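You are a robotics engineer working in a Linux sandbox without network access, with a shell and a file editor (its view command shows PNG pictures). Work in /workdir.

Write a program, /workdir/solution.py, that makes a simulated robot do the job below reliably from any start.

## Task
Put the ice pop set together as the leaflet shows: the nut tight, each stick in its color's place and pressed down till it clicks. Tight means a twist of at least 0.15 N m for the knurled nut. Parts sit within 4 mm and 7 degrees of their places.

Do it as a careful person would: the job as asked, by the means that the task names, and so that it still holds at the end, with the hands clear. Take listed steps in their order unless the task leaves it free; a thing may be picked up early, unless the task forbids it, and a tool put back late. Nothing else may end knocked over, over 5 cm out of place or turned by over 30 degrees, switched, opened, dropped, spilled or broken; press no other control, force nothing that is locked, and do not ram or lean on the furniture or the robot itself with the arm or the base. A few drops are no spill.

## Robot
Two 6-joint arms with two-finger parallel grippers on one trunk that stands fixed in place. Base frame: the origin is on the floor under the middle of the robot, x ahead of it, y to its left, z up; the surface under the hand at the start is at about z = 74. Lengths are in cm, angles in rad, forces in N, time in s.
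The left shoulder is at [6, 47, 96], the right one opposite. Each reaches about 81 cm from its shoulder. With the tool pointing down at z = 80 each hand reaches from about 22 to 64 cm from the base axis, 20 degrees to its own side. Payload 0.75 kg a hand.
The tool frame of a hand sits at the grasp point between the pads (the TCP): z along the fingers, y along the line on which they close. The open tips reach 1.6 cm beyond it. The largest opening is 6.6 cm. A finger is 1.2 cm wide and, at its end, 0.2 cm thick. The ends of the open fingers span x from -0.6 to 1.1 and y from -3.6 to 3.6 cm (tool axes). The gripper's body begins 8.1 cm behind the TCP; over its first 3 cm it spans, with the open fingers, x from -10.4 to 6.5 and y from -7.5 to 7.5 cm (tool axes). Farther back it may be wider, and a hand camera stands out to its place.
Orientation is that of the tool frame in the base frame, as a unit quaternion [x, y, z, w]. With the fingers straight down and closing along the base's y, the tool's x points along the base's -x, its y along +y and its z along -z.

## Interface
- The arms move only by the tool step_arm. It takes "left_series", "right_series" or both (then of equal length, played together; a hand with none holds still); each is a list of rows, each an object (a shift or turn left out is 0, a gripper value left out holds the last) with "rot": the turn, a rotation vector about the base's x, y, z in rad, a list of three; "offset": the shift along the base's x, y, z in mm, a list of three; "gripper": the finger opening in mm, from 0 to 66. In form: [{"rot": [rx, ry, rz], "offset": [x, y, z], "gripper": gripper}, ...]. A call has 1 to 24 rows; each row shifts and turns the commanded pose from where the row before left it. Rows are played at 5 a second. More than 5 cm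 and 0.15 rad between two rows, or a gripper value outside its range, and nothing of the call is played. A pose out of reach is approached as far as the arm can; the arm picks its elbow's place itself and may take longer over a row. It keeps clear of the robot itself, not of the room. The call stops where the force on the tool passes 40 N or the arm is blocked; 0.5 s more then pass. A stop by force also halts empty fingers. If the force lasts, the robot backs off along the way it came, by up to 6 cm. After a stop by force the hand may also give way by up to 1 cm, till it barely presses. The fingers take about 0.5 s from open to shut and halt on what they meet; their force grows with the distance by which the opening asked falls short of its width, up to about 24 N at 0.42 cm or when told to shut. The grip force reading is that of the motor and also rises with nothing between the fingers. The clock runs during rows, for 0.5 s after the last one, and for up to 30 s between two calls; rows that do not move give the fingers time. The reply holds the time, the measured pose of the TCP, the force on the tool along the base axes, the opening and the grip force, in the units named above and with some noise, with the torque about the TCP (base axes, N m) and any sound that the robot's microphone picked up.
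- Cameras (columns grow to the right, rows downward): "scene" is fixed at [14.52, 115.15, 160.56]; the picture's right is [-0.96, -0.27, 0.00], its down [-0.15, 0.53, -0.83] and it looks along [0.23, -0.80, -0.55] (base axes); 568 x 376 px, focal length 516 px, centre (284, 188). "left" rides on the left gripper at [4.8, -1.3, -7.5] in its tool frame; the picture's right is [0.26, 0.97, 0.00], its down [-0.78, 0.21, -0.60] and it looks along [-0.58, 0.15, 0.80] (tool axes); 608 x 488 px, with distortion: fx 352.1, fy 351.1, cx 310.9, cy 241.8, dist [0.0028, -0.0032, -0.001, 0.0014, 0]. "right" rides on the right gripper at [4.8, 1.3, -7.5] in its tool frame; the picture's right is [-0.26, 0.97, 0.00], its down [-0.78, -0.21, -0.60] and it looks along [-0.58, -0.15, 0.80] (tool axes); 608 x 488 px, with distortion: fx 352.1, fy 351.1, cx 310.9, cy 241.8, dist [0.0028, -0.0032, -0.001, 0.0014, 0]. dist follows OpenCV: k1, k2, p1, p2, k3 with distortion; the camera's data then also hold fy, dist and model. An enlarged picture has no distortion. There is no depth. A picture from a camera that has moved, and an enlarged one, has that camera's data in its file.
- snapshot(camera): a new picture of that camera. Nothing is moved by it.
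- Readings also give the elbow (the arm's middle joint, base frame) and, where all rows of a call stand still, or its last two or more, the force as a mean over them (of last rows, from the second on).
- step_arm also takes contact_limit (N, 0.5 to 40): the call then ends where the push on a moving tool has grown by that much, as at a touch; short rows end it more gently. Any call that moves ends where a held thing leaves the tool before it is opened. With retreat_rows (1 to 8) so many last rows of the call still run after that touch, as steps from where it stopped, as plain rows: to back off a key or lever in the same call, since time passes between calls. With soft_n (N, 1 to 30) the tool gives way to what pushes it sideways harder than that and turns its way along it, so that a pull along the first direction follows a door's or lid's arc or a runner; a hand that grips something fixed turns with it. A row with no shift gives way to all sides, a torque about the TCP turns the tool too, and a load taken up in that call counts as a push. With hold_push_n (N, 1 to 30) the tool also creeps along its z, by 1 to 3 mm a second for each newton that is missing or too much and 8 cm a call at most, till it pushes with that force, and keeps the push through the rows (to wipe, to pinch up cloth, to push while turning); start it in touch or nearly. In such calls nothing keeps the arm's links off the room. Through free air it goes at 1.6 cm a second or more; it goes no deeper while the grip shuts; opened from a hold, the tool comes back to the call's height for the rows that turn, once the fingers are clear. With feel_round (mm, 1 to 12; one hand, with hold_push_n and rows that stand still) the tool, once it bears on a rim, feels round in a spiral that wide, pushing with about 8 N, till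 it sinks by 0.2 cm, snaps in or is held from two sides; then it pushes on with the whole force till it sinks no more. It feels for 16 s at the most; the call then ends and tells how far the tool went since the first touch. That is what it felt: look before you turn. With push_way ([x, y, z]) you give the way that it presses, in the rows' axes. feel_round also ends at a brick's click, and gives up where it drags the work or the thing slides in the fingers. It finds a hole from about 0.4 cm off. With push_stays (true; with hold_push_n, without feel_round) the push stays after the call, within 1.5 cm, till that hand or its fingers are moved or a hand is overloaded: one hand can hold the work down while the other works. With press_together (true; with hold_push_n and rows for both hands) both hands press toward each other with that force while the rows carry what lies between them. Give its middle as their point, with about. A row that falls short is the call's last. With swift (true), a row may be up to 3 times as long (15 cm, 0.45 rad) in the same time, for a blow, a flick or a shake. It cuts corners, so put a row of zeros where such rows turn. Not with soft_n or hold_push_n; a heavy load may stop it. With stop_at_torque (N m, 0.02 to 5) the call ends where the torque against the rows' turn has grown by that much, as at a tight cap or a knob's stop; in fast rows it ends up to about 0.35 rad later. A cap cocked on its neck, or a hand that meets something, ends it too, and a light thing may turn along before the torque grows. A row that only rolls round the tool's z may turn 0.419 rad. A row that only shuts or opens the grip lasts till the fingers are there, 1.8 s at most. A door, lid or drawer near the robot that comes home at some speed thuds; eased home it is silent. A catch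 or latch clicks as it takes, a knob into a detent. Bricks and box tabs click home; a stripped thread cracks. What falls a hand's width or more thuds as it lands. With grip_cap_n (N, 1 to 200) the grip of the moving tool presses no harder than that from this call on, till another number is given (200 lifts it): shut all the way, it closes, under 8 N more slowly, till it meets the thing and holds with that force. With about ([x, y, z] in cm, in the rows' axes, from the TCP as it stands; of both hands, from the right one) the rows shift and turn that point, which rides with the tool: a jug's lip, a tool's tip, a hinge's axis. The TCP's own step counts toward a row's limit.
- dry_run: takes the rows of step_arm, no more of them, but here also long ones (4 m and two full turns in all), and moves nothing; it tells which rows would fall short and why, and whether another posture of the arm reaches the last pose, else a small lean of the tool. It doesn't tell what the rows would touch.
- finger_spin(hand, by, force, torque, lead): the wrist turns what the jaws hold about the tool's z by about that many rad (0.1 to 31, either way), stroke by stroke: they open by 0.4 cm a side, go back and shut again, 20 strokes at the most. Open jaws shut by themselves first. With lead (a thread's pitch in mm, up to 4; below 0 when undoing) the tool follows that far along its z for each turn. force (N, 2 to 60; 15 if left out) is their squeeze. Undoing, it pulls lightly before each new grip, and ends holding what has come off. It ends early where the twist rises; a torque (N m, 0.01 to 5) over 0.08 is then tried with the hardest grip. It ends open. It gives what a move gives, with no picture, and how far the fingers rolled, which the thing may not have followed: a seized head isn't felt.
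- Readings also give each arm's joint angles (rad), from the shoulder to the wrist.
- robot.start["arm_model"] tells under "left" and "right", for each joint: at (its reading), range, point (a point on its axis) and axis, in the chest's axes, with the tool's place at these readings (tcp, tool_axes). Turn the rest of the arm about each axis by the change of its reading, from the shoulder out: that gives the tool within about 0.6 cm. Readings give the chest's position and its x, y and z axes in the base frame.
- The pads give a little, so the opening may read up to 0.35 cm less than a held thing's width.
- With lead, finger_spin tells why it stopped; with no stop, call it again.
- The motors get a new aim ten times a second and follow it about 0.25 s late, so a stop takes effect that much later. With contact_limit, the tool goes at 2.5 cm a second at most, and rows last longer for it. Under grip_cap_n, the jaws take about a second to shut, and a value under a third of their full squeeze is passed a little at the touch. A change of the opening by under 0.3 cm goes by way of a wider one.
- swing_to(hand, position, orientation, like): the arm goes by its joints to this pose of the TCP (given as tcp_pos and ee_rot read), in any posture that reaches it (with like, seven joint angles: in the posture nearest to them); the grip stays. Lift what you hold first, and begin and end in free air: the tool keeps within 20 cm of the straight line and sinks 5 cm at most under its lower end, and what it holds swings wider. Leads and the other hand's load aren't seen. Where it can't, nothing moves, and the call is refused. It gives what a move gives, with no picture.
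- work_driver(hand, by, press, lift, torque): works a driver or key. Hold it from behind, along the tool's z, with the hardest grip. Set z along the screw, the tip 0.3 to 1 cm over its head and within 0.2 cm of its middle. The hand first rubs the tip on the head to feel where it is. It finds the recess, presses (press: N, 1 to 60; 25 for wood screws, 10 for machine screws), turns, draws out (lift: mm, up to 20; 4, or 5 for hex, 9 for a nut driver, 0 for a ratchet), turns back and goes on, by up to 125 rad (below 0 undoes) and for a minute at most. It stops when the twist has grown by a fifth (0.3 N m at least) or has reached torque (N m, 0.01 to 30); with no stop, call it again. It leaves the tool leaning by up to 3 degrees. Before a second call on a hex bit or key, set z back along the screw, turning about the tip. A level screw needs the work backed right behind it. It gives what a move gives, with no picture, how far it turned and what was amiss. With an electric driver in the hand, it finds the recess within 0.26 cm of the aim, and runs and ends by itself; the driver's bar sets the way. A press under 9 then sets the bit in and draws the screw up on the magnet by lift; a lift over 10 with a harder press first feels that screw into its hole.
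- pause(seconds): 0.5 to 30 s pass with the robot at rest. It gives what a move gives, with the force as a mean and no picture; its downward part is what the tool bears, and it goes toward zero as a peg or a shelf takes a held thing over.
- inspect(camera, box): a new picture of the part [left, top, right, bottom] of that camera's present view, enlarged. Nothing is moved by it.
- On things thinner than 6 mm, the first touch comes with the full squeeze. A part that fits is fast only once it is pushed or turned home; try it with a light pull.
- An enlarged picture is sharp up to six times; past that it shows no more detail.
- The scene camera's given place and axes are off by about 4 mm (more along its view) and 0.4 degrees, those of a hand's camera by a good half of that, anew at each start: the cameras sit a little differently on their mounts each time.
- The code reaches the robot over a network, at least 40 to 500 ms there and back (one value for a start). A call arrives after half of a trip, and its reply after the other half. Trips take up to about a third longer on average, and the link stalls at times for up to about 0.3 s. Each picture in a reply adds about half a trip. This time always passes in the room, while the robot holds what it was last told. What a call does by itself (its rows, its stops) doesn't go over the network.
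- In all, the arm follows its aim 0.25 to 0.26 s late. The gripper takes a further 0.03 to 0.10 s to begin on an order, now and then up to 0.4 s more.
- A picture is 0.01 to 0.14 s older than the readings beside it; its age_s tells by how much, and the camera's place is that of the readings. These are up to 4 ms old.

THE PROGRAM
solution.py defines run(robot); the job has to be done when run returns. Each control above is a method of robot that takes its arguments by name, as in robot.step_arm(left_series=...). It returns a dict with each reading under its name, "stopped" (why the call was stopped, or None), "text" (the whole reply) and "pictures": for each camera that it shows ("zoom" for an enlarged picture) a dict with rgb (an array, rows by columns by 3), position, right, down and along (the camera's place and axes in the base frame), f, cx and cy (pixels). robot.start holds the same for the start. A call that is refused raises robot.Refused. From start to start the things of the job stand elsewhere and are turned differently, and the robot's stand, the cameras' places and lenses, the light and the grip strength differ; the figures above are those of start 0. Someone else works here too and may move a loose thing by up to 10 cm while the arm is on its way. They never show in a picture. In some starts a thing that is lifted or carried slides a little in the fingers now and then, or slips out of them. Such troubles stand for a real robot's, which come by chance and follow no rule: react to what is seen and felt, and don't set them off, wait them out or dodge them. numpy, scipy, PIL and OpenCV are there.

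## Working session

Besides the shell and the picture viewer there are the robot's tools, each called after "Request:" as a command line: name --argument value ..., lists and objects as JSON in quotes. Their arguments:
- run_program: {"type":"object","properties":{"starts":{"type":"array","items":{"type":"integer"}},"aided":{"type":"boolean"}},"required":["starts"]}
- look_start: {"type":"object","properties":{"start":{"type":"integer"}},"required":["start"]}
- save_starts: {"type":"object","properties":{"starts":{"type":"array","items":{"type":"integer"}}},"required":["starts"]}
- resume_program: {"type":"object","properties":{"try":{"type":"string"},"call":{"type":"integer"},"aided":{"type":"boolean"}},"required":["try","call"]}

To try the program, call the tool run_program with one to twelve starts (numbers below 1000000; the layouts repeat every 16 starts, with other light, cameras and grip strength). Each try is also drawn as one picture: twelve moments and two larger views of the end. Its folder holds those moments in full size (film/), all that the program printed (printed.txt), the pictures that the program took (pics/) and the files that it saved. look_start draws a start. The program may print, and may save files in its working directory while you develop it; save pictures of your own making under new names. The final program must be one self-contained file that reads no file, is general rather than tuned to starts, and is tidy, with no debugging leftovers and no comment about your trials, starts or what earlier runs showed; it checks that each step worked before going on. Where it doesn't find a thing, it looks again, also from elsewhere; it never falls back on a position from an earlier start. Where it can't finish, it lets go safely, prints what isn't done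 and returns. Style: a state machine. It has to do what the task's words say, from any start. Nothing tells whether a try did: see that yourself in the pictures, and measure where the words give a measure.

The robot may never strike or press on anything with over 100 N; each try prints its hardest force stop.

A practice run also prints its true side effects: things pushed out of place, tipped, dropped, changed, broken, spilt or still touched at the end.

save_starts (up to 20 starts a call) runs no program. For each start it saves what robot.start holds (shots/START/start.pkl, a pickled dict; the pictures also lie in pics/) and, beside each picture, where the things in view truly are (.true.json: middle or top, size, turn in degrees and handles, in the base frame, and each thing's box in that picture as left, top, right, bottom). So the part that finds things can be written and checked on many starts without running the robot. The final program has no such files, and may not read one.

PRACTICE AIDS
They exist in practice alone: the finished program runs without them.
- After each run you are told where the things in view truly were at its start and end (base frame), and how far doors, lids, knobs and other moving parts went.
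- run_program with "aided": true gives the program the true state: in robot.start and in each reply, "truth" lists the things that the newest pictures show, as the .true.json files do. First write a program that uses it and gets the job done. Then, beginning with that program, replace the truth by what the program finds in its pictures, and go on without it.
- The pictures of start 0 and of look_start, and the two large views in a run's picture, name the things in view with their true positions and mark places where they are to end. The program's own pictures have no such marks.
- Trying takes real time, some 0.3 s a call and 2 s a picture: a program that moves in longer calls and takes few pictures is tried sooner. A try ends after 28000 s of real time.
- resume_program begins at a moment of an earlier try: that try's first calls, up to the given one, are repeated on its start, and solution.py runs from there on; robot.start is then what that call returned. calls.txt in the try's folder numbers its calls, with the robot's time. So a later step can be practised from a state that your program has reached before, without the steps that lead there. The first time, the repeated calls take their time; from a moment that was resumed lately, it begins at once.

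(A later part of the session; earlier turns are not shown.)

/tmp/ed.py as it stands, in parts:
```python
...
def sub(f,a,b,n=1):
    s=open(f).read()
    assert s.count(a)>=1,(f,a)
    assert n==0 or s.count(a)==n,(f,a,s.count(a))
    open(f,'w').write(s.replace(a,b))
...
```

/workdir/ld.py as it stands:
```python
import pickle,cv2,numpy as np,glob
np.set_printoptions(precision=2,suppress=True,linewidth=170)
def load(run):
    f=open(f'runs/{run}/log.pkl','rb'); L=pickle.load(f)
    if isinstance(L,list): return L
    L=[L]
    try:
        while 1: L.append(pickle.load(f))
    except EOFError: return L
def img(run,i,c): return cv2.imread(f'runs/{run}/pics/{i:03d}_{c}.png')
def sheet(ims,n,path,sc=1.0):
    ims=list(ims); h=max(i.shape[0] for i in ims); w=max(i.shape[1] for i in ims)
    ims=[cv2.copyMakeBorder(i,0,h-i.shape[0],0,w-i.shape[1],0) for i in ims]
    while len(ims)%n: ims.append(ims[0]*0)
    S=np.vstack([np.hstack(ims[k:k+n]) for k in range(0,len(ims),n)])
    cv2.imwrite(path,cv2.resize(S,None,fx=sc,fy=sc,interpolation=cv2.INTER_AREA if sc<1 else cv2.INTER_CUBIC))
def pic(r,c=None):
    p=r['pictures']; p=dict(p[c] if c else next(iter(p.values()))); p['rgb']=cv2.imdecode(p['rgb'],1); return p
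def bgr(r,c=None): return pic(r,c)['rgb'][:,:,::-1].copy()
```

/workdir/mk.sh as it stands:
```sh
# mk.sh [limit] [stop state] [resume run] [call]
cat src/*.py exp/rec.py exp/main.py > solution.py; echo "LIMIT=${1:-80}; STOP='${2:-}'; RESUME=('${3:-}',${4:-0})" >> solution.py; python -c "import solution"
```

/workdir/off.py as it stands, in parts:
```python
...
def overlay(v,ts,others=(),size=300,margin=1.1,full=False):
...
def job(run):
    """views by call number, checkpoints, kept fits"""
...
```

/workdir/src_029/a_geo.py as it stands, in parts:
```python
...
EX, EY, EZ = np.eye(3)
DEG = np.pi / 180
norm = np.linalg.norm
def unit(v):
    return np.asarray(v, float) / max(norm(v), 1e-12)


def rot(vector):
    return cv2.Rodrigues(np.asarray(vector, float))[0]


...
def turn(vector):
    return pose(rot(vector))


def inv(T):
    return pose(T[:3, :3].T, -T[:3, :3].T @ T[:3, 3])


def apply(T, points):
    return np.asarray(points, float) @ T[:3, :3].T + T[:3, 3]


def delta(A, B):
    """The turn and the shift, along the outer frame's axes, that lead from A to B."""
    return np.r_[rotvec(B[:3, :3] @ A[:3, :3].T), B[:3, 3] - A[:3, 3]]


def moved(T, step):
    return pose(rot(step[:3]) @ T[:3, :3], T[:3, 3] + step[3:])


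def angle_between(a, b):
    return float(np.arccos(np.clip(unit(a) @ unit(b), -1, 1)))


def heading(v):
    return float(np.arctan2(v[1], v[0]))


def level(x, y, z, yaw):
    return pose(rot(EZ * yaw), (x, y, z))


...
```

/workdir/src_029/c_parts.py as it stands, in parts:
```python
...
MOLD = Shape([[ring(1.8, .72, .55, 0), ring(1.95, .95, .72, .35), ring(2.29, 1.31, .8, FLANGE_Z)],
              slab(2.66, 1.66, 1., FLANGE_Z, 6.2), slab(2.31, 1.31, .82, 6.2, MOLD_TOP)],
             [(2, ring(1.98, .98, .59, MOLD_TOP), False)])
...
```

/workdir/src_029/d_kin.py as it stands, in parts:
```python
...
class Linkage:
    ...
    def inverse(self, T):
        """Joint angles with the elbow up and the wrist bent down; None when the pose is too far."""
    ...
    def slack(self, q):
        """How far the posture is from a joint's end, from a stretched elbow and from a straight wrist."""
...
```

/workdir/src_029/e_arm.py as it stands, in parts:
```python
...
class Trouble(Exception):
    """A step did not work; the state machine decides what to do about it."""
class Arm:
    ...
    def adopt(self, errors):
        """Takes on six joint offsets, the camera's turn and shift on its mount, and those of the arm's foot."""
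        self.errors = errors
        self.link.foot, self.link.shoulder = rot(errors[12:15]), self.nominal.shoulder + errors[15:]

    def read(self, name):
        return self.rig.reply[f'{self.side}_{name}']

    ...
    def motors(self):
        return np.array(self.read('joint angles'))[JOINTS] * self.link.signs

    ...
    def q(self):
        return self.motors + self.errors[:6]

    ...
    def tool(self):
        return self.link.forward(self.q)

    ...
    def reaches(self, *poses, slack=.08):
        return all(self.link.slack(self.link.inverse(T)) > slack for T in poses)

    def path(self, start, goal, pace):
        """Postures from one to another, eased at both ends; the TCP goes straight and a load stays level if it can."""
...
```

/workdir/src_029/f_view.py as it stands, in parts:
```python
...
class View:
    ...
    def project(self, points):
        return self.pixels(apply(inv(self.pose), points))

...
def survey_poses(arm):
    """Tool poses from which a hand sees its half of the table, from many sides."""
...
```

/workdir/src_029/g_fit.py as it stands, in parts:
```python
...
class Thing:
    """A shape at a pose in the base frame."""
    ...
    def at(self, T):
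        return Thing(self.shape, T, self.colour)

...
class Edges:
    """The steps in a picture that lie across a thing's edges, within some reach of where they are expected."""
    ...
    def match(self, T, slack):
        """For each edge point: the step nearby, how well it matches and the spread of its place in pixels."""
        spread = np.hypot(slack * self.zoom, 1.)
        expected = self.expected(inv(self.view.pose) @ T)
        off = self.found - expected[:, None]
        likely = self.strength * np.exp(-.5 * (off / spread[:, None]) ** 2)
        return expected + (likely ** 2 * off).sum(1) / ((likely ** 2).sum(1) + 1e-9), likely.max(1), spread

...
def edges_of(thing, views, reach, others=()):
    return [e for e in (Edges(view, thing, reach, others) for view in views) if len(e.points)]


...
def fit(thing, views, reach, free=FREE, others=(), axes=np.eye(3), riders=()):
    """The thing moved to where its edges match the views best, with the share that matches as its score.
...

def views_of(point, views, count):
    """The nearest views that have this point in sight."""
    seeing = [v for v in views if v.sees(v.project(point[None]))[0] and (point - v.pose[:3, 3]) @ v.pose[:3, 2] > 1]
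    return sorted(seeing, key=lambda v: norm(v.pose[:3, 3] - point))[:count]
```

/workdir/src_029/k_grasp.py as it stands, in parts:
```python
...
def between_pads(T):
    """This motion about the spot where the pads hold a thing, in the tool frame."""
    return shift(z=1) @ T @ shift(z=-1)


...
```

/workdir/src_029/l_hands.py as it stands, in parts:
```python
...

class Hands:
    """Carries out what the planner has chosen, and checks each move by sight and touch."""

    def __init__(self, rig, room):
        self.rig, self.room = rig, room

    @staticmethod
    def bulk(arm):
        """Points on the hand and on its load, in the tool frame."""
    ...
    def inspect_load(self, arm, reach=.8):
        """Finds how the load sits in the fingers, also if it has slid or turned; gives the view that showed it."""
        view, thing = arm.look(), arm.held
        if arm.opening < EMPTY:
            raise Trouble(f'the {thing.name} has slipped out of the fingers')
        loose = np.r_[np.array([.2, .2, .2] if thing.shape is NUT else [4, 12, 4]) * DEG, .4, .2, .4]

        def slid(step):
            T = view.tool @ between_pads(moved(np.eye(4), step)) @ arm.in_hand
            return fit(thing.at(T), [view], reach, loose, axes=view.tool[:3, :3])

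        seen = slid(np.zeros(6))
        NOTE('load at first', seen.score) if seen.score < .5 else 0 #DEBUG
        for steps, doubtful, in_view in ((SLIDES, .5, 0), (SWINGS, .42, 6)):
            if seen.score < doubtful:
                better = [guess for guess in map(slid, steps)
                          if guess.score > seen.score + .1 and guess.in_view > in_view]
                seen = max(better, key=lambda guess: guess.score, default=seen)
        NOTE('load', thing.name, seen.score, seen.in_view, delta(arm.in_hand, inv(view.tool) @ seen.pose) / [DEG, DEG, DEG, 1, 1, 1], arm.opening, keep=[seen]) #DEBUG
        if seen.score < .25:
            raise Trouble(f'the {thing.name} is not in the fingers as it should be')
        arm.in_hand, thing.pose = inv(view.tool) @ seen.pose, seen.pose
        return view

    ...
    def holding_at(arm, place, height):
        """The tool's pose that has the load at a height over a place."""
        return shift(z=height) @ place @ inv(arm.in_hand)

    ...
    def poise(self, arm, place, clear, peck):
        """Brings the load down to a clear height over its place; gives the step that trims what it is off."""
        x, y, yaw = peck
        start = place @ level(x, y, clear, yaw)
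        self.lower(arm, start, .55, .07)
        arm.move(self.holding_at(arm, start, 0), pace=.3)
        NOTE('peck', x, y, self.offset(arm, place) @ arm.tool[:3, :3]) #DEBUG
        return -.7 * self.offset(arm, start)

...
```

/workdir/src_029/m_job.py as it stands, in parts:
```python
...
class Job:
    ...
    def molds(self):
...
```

View /workdir/v/a.png

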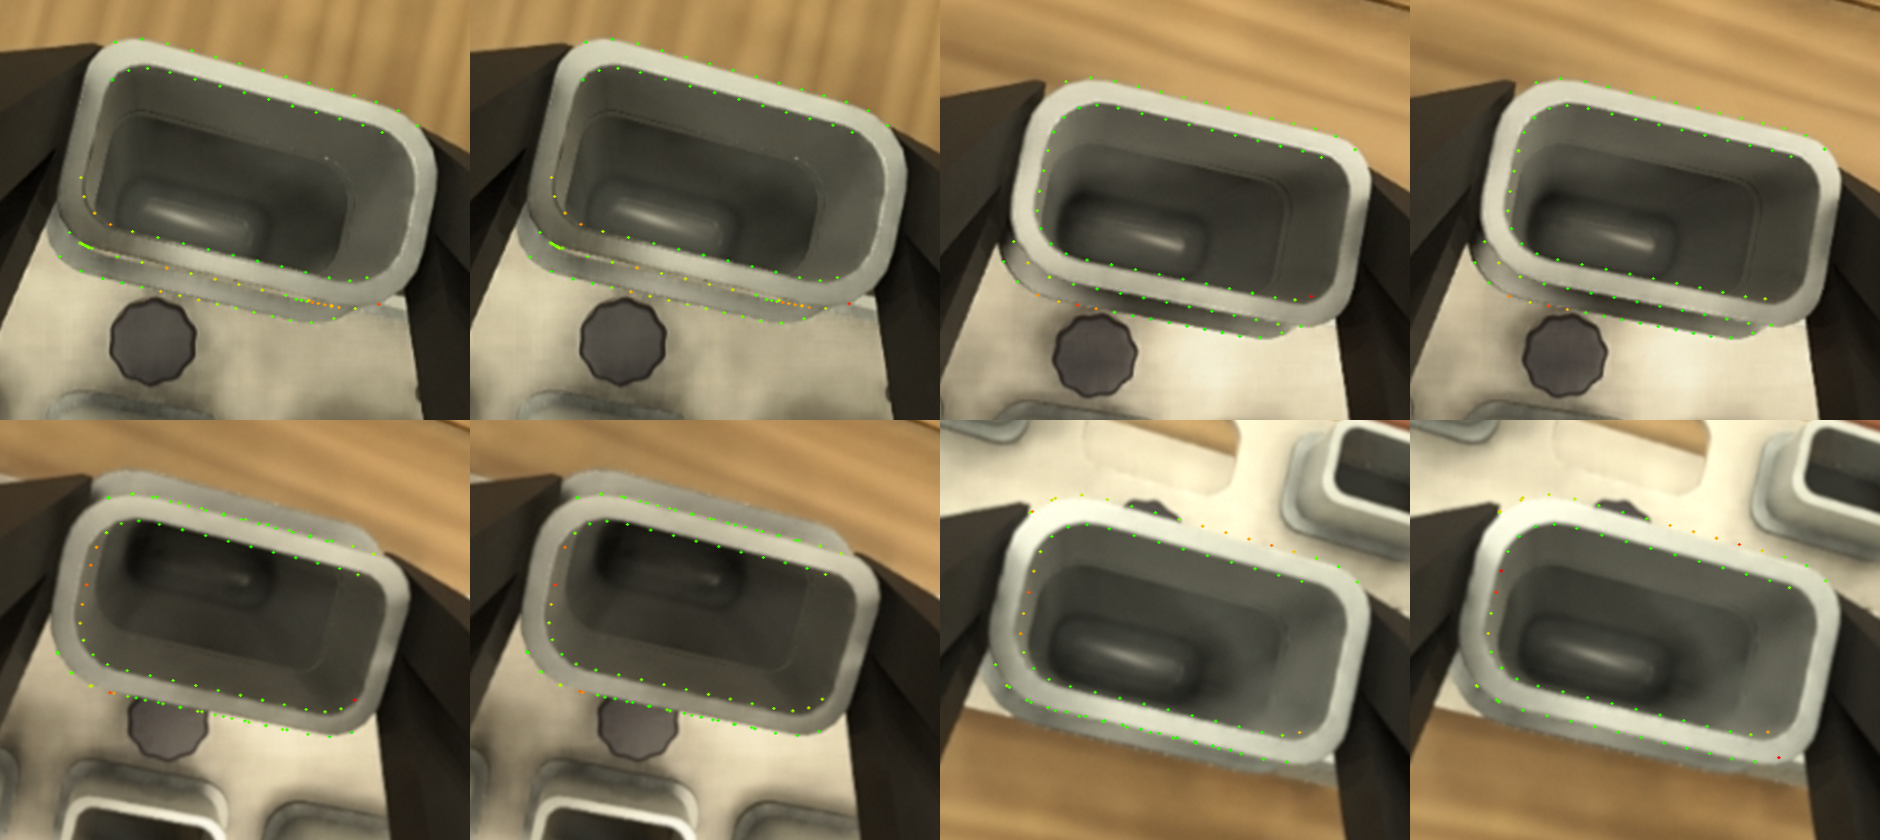

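```bash
cd /workdir && export OMP_NUM_THREADS=1 && cat > t66.py <<'EOF'
from off import *
ims=[]
for run,cs in (('029_start62',(529,535,543)),):
    g,V,P,K=job(run)
    for c in cs:
        ts=[t for k in K if k[0]==c for t in k[2]]
        ims.append(overlay(V[c],ts,full=1))
    v=V[535]; T0=[t for k in K if k[0]==529 for t in k[2]][0].pose
    g.reply.update(g.log[533][2]); H=inv(g.left.tool)@T0; H[1,3]=0
    for reach in (.8,.5,.25):
        s=fit(Thing(MOLD,v.tool@H),[v],reach,np.r_[np.array([4,12,4])*DEG,.4,.2,.4],axes=v.tool[:3,:3]); print(reach,s.score,s.in_view,delta(H,inv(v.tool)@s.pose)/[DEG,DEG,DEG,1,1,1])
sheet(ims,3,'v/a.png',.8)
EOF
python t66.py
```

```text
0.8 0.5645259305405075 36.19813101088164 [-0.54 17.39  1.8   1.44  0.19 -1.26]
0.5 0.44440143663222953 36.63695494168553 [ 2.34  2.4   1.27  0.08 -0.11 -0.21]
0.25 0.4105555278737092 36.42963324958582 [ 1.57 -0.8   1.07 -0.03 -0.08 -0.02]
```

View /workdir/v/a.png

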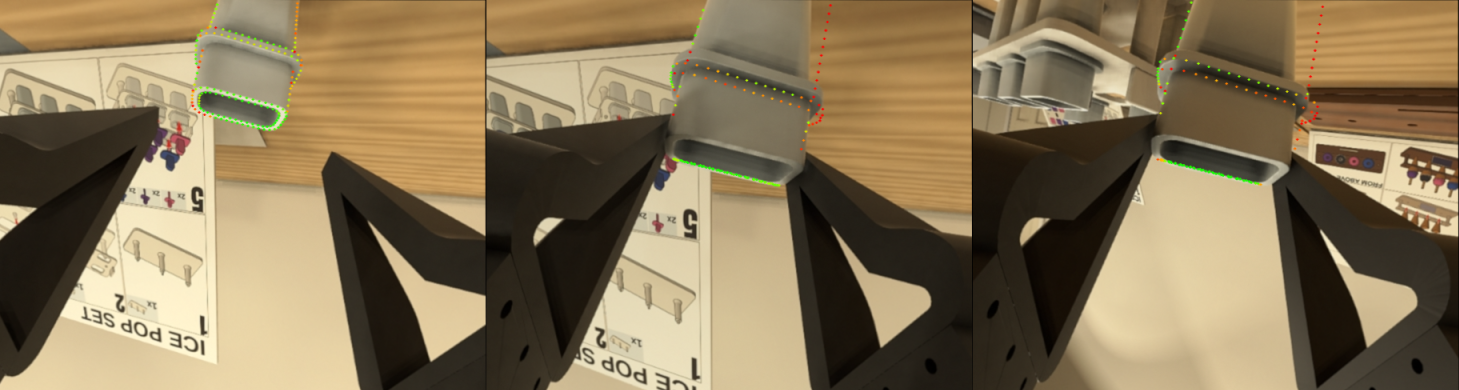

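```bash
cd /workdir && export OMP_NUM_THREADS=1 && cat > t69.py <<'EOF'
# cases for the fit of a mold in the hand: first guess, the two views, the pose that was used
from off import *
import re
o=pickle.load(open('v/molds.pkl','rb'))+[dict(run='029_start62',call=538,loads=[535,538],miss=9,H=None)]
out=[]
for run,ks in itertools.groupby(o,key=lambda k:k['run']):
    g,V,P,K=job(run); grips=[int(m[1]) for m in re.finditer(r'\[(\d+)\] grip mold',open(f'runs/{run}/trace.txt').read())]
    for k in ks:
        c0=k['loads'][0]; cg=max(c for c in grips if c<c0)
        T0=[q for q in K if q[0]<cg and q[1]=='locate' and q[2][0].shape is MOLD][-1][2][0].pose
        g.reply.update(g.log[cg][2]); H0=inv(g.left.tool)@T0; H0[1,3]=0
        vs=[V[c0],V[k['call']]]; H=inv(vs[1].tool)@[q for q in K if q[0]==k['call'] and q[1]=='load'][0][2][0].pose
        out.append(dict(run=run,call=k['call'],miss=k['miss'],H0=H0,H=H,views=[dict(f=v.f,centre=v.centre,rgb=cv2.imencode('.png',v.rgb)[1],clear=cv2.imencode('.png',v.clear)[1],P=v.pose,T=v.tool,size=v.size) for v in vs]))
pickle.dump(out,open('v/moldviews.pkl','wb')); print(len(out))
EOF
timeout 570 python t69.py
cat > t70.py <<'EOF'
from off import *
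class W(View):
    def __init__(s,d): s.__dict__.update(d); s.rgb=cv2.imdecode(d['rgb'],1); s.clear=cv2.imdecode(d['clear'],0)
    pose=property(lambda s:s.P); tool=property(lambda s:s.T)
def support(thing,view):
    e=Edges(view,thing,.25,()); found,likely,_=e.match(thing.pose,.07)
    pixels=view.project(apply(thing.pose,e.points)); spots=pixels+(found-(pixels*e.normal).sum(1))[:,None]*e.normal
    apart=(spots-spots[:,None])/e.zoom[:,None,None]
    same=(np.abs((apart*e.normal[:,None]).sum(2))<.04)*np.maximum(1-norm(apart,axis=2)/.5,0)/.5
    return (likely*e.weight/np.maximum(same@(e.weight*(likely>.15)),1)).sum(),e.weight.sum()
C=pickle.load(open('v/moldviews.pkl','rb')); res=[]
loose=np.r_[np.array([4,12,4])*DEG,.4,.2,.4]
for k in C:
    rows=[]
    for d in k['views']:
        v=W(d); row=[]
        for a,reach in ((0,.8),(0,.4),(-7,.4),(7,.4),(-14,.4),(14,.4)):
            s=fit(Thing(MOLD,v.tool@turn(EY*a*DEG)@k['H0']),[v],reach,loose,axes=v.tool[:3,:3])
            row.append([*support(s,v),s.score,delta(k['H'],inv(v.tool)@s.pose)[1]/DEG,delta(k['H0'],inv(v.tool)@s.pose)[1]/DEG])
        rows.append(row)
    res.append((k['run'],k['call'],k['miss'],np.array(rows)))
pickle.dump(res,open('v/moldres.pkl','wb'))
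EOF
timeout 570 python t70.py; python - <<'EOF'
import pickle,numpy as np
np.set_printoptions(precision=1,suppress=True,linewidth=170)
R=pickle.load(open('/workdir/v/moldres.pkl','rb'))
print('turn since grip',np.percentile([r[1,0,4] for *_,r in R],[1,5,25,50,75,95,99]))
for share in (0,.2,.4):
    bad=[]
    for run,c,miss,r in R:
        e=[v[(v[:,0]-share*v[:,1]).argmax(),3] for v in r]
        if miss or max(map(abs,e))>2.5: bad.append(f'{run[9:]}@{c}{"*" if miss else ""}:{e[0]:.0f},{e[1]:.0f}')
    print(share,*bad)
for run,c,miss,r in R:
    if miss>3: print(run,c); print(r[1].T[[0,1,3]])
EOF
```

```text
195
turn since grip [-1.6 -1.2 -0.2  0.2  0.5  1.1  1.7]
0 39@467*:0,-0 40@323:-3,1 41@489*:1,0 47@483:7,7 51@546:-12,-0 55@427:-4,-0 62@656*:14,8 63@392:-7,17 67@548*:-5,-6 69@596:1,3 62@538*:-35,-20
0.2 39@467*:0,-0 40@323:-3,1 41@489*:1,0 47@483:7,7 55@427:-4,-0 62@656*:14,8 63@392:-7,0 67@548*:-5,-6 69@596:1,3 62@538*:-16,-20
0.4 39@467*:0,-0 40@323:-3,-16 41@489*:1,0 47@483:7,7 55@427:-5,-0 62@656*:1,8 67@548*:-5,-6 69@596:1,3 62@538*:-16,-20
029_start62 656
[[14.1 16.6 13.8 16.7 12.5 15. ]
 [22.5 21.6 22.5 21.8 21.1 27.2]
 [ 0.8  8.   1.   8.2 -5.6 15.1]]
029_start67 548
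[[ 16.4  16.5  16.5  13.3  14.5  13.7]
 [ 22.5  22.5  22.5  19.3  27.3  19.6]
 [ -6.1  -6.2  -6.4   0.1 -11.8   0.4]]
029_start62 538
[[ 21.3  14.   13.7  11.7  14.4  10.7]
 [ 36.3  36.4  37.1  35.4  38.5  33.9]
 [-19.8 -18.4 -30.4  -0.  -34.4  -0.1]]
```

```bash
cd /workdir && python - <<'EOF'
import pickle,numpy as np
R=pickle.load(open('/workdir/v/moldres.pkl','rb'))
for n in (4,6):
  for pen in (.08,.15,.25):
    bad=[]
    for run,c,miss,r in R:
        e=[v[(v[:n,0]-.2*v[:n,1]-pen*np.abs(v[:n,4])).argmax(),3] for v in r]
        if miss>3 or max(map(abs,e))>2.5: bad.append(f'{run[9:]}@{c}{"*" if miss else ""}:{e[0]:.0f},{e[1]:.0f}')
    print(n,pen,*bad)
print('scores',np.percentile([v[(v[:4,0]-.2*v[:4,1]-.15*np.abs(v[:4,4])).argmax(),2] for *_,r in R for v in r],[0,1,5,50]).round(2))
EOF
```

```text
4 0.08 40@323:-3,1 55@427:-4,-0 62@656*:1,8 67@548*:-5,-6 69@596:1,3 62@538*:-16,-20
4 0.15 40@323:-3,1 55@427:-4,-0 62@656*:1,8 67@548*:-5,-6 62@538*:-16,-20
4 0.25 40@323:-3,1 55@427:-4,-0 62@656*:2,8 67@548*:-6,-6 62@538*:-19,-20
6 0.08 40@323:-3,1 47@483:7,7 55@427:-4,-0 62@656*:1,8 67@548*:-5,-6 69@596:1,3 62@538*:-16,-20
6 0.15 40@323:-3,1 47@483:7,7 55@427:-5,-0 62@656*:1,8 67@548*:-5,-6 62@538*:-16,-20
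6 0.25 40@323:-3,1 47@483:0,7 55@427:-5,-0 62@656*:2,8 67@548*:-6,-6 62@538*:-19,-20
scores [0.41 0.59 0.61 0.67]
```

```bash
cd /workdir && export OMP_NUM_THREADS=1 && python - <<'EOF'
from ed import *
sub('src/g_fit.py','''def views_of(point''','''def support(thing, view):
    """How many cm of a picture's edges a thing accounts for, each counted once, less a fifth of its own edges."""
    total = 0.
    for e in edges_of(thing, [view], .25):
        found, likely, _ = e.match(thing.pose, .07)
        pixels = view.project(apply(thing.pose, e.points))
        spots = pixels + (found - (pixels * e.normal).sum(1))[:, None] * e.normal
        apart = (spots - spots[:, None]) / e.zoom[:, None, None]
        same = (np.abs((apart * e.normal[:, None]).sum(2)) < .04) * np.maximum(2 - 4 * norm(apart, axis=2), 0)
        claims = np.maximum(same @ (e.weight * (likely > .15)), 1)
        total += (likely / claims - .2) @ e.weight
    return total


def views_of(point''')
f='src/l_hands.py'
sub(f,'''class Hands:''','''def centred(in_hand):
    """A load's pose in the hand, with its axis put midway between the pads."""
    axis = in_hand[:3, 2]
    return pose(rot(np.cross(axis, unit(axis * [1, 0, 1]))) @ in_hand[:3, :3], in_hand[:3, 3] * [1, 0, 1])


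class Hands:''')
sub(f,'''        def slid(step):
            T = view.tool @ between_pads(moved(np.eye(4), step)) @ arm.in_hand
            return fit(thing.at(T), [view], reach, loose, axes=view.tool[:3, :3])

        seen = slid(np.zeros(6))
''','''        def slid(step, within=reach):
            T = view.tool @ between_pads(moved(np.eye(4), step)) @ arm.in_hand
            return fit(thing.at(T), [view], within, loose, axes=view.tool[:3, :3])

        def likelihood(guess):
            return support(guess, view) - 9 * angle_between(guess.pose[:3, 2], (view.tool @ arm.in_hand)[:3, 2])

        seen = slid(np.zeros(6))
        if thing.shape is MOLD:
            # Its rim and its flange give many parallel lines, which match at more than one lean.
            seen = max([seen] + [slid(np.r_[EY * lean * DEG, 0, 0, 0], .4) for lean in (0, -7, 7)], key=likelihood)
''')
sub(f,'''        arm.in_hand, thing.pose = inv(view.tool) @ seen.pose, seen.pose
        return view''','''        in_hand = inv(view.tool) @ seen.pose
        arm.in_hand, thing.pose = centred(in_hand) if thing.shape is MOLD else in_hand, seen.pose
        return view''')
sub(f,'''        start = place @ level(x, y, clear, yaw)
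''','''        start = place @ level(x, y, clear, yaw)
        if not arm.reaches(self.holding_at(arm, start, 0), slack=0):
            raise Trouble(f'the {arm.held.name} cannot be brought to its place as it is held')
''')
EOF
cat > t71.py <<'EOF'
# the real inspect_load, chained over the two recorded views
from off import *
class W(View):
    def __init__(s,d): s.__dict__.update(d); s.rgb=cv2.imdecode(d['rgb'],1); s.clear=cv2.imdecode(d['clear'],0)
    pose=property(lambda s:s.P); tool=property(lambda s:s.T)
E=[]
for k in pickle.load(open('v/moldviews.pkl','rb')):
    class A: opening=3; held=Thing(MOLD,None); in_hand=k['H0']
    for d in k['views']:
        A.look=lambda:W(d); Hands(None,None).inspect_load(A)
    e=delta(k['H'],A.in_hand)/[DEG,DEG,DEG,1,1,1]
    if k['miss'] or norm(e[3:5])>.25: print(k['run'],k['call'],k['miss'],e)
    if not k['miss']: E.append(e)
print(np.mean(E,0),np.std(E,0))
EOF
time timeout 570 python t71.py; python - <<'EOF'
import sys; sys.path.insert(0,'/workdir')
from off import *
g,V,P,K=job('029_start70'); v=V[500]; st=[q for q in K if q[0]==500 and q[1]=='load'][0][2][0]; H=inv(v.tool)@st.pose
g.reply.update(g.log[506][2]); T=g.left.tool@H; place=level(*T[:2,3],T[2,3]-1,heading(T[:3,0])); print(g.left.link.slack(g.left.link.inverse(place@inv(H))),g.left.errors[:6],g.left.motors[4],g.left.link.high[4])
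EOF
```

```text
024_start36 366 0 [-2.85 -0.    0.06 -0.    0.32  0.  ]
024_start39 467 1 [-1.95 -0.01  0.62 -0.    0.24  0.  ]
025_start41 489 3 [ 0.72 -0.05  0.52 -0.01 -0.2  -0.01]
025_start44 370 0 [-2.41  0.02  0.04  0.    0.27 -0.  ]
025_start47 483 0 [ 0.56  6.67  1.02  0.29 -0.02  1.18]
029_start62 656 6 [ 1.31  8.1   0.52  1.12 -0.26  0.48]
029_start67 548 4 [ 0.58 -6.23  0.4  -0.71 -0.2  -0.62]
029_start62 538 9 [ -1.1  -20.04  -1.8   -1.46  -0.21   2.04]
[ 0.    0.    0.02 -0.   -0.    0.01] [0.66 0.52 0.16 0.03 0.09 0.09]
0.029061935776684145 [ 0.   -0.    0.01 -0.02 -0.04  0.06] 2.196 2.19911
real	0m11.777s
user	0m11.686s
sys	0m0.088s
```

```bash
cd /workdir && export OMP_NUM_THREADS=1 && python - <<'EOF'
from ed import *
sub('src/l_hands.py','- 9 * angle_between','- 14 * angle_between')
sub('src/e_arm.py','''        self.errors = errors
''','''        self.errors = errors
        self.link.low, self.link.high = self.nominal.low + errors[:6], self.nominal.high + errors[:6]
''')
EOF
python t71.py; python - <<'EOF'
import sys; sys.path.insert(0,'/workdir')
from off import *
g,V,P,K=job('029_start70')
for a in g.arms: print(np.array([a.nominal.slack(a.nominal.inverse(T)) for T in survey_poses(a)]))
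E=np.array([pickle.load(open(f,'rb'))[0].popitem()[1]['errors'] for f in glob.glob('runs/029_*/points.pkl')])[:,:,:6].reshape(-1,6); print(E.min(0),E.max(0))
EOF
grep -c "out of reach" runs/029_*/trace.txt runs/026_*/trace.txt | cut -d: -f2 | tr '\n' ' '; cat r13.sh
```

```text
024_start36 366 0 [-2.85 -0.    0.06 -0.    0.32  0.  ]
024_start39 467 1 [-1.95 -0.01  0.62 -0.    0.24  0.  ]
025_start41 489 3 [ 0.72 -0.05  0.52 -0.01 -0.2  -0.01]
025_start44 370 0 [-2.41  0.02  0.04  0.    0.27 -0.  ]
025_start47 483 0 [ 0.56  6.67  1.02  0.29 -0.02  1.18]
029_start62 656 6 [ 1.31  8.1   0.52  1.12 -0.26  0.48]
029_start67 548 4 [ 0.58 -6.23  0.4  -0.71 -0.2  -0.62]
029_start62 538 9 [ -1.1  -20.04  -1.8   -1.46  -0.21   2.04]
[ 0.    0.01  0.02 -0.   -0.    0.01] [0.66 0.51 0.16 0.03 0.09 0.09]
[0.57 0.48 0.62 0.4  0.29 0.52 0.58 0.56 0.48 0.4  0.39 0.37 0.4  0.43 0.44 0.62 0.52 0.52 0.6 ]
[0.57 0.48 0.62 0.4  0.28 0.51 0.58 0.56 0.47 0.39 0.39 0.37 0.39 0.43 0.43 0.61 0.51 0.52 0.6 ]
[-0.02 -0.01 -0.   -0.04 -0.04 -0.04] [0.02 0.   0.01 0.07 0.05 0.06]
0 0 0 0 0 7 0 0 0 0 0 3 0 0 0 0 export OMP_NUM_THREADS=1; (timeout 500 python t13.py $1 > v/o1 2>&1 & timeout 500 python t13.py $2 > v/o2 2>&1; wait); cat v/o1 v/o2 | grep -v "cost [01]\.[0-9] \|haul \[0. 0. 0.\|put stand" | sed 's/\[0.  0.  3.5\]//' | awk '/^start/{n=0} {if(n++<12 || /LOOP|ok|TROUBLE/)print}'
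```

```bash
cd /workdir && sh r13.sh "0 1 2 3 4 5 6 7" "8 9 10 11 12 13 14 15" > v/r13.txt 2>&1; grep -c "^start" v/r13.txt; grep "LOOP\|ok\|TROUBLE\|Error" v/r13.txt | cut -c1-80 | tr '\n' ';'; sed -n '/^\[48[3-9]\]/p' runs/025_start47/trace.txt | cut -c1-110
```

```text
16
   ok;   ok;   ok;   ok;   ok;   ok;   ok;   ok;   ok;   ok;   ok;   ok;   ok;   ok;   ok;   ok;[483] load mold 0.72 16.30 [-0.03 -0.06 -0.15 -0.03 -0.01  0.  ] 4.48
[483] locate frame 0.74 57.76 [ 0.08  0.25  0.19 -0.06  0.03 -0.02]
[485] sink mold 4.50 [-0.02 -0.    4.59]
[486] sink mold 2.00 [0.05 0.05 2.24]
```

```bash
cd /workdir && cat src/*.py | grep -v '#DEBUG$' | awk 'length>120' | wc -l; sh mk.sh 200; cp -r src src_030
```

```text
0
```

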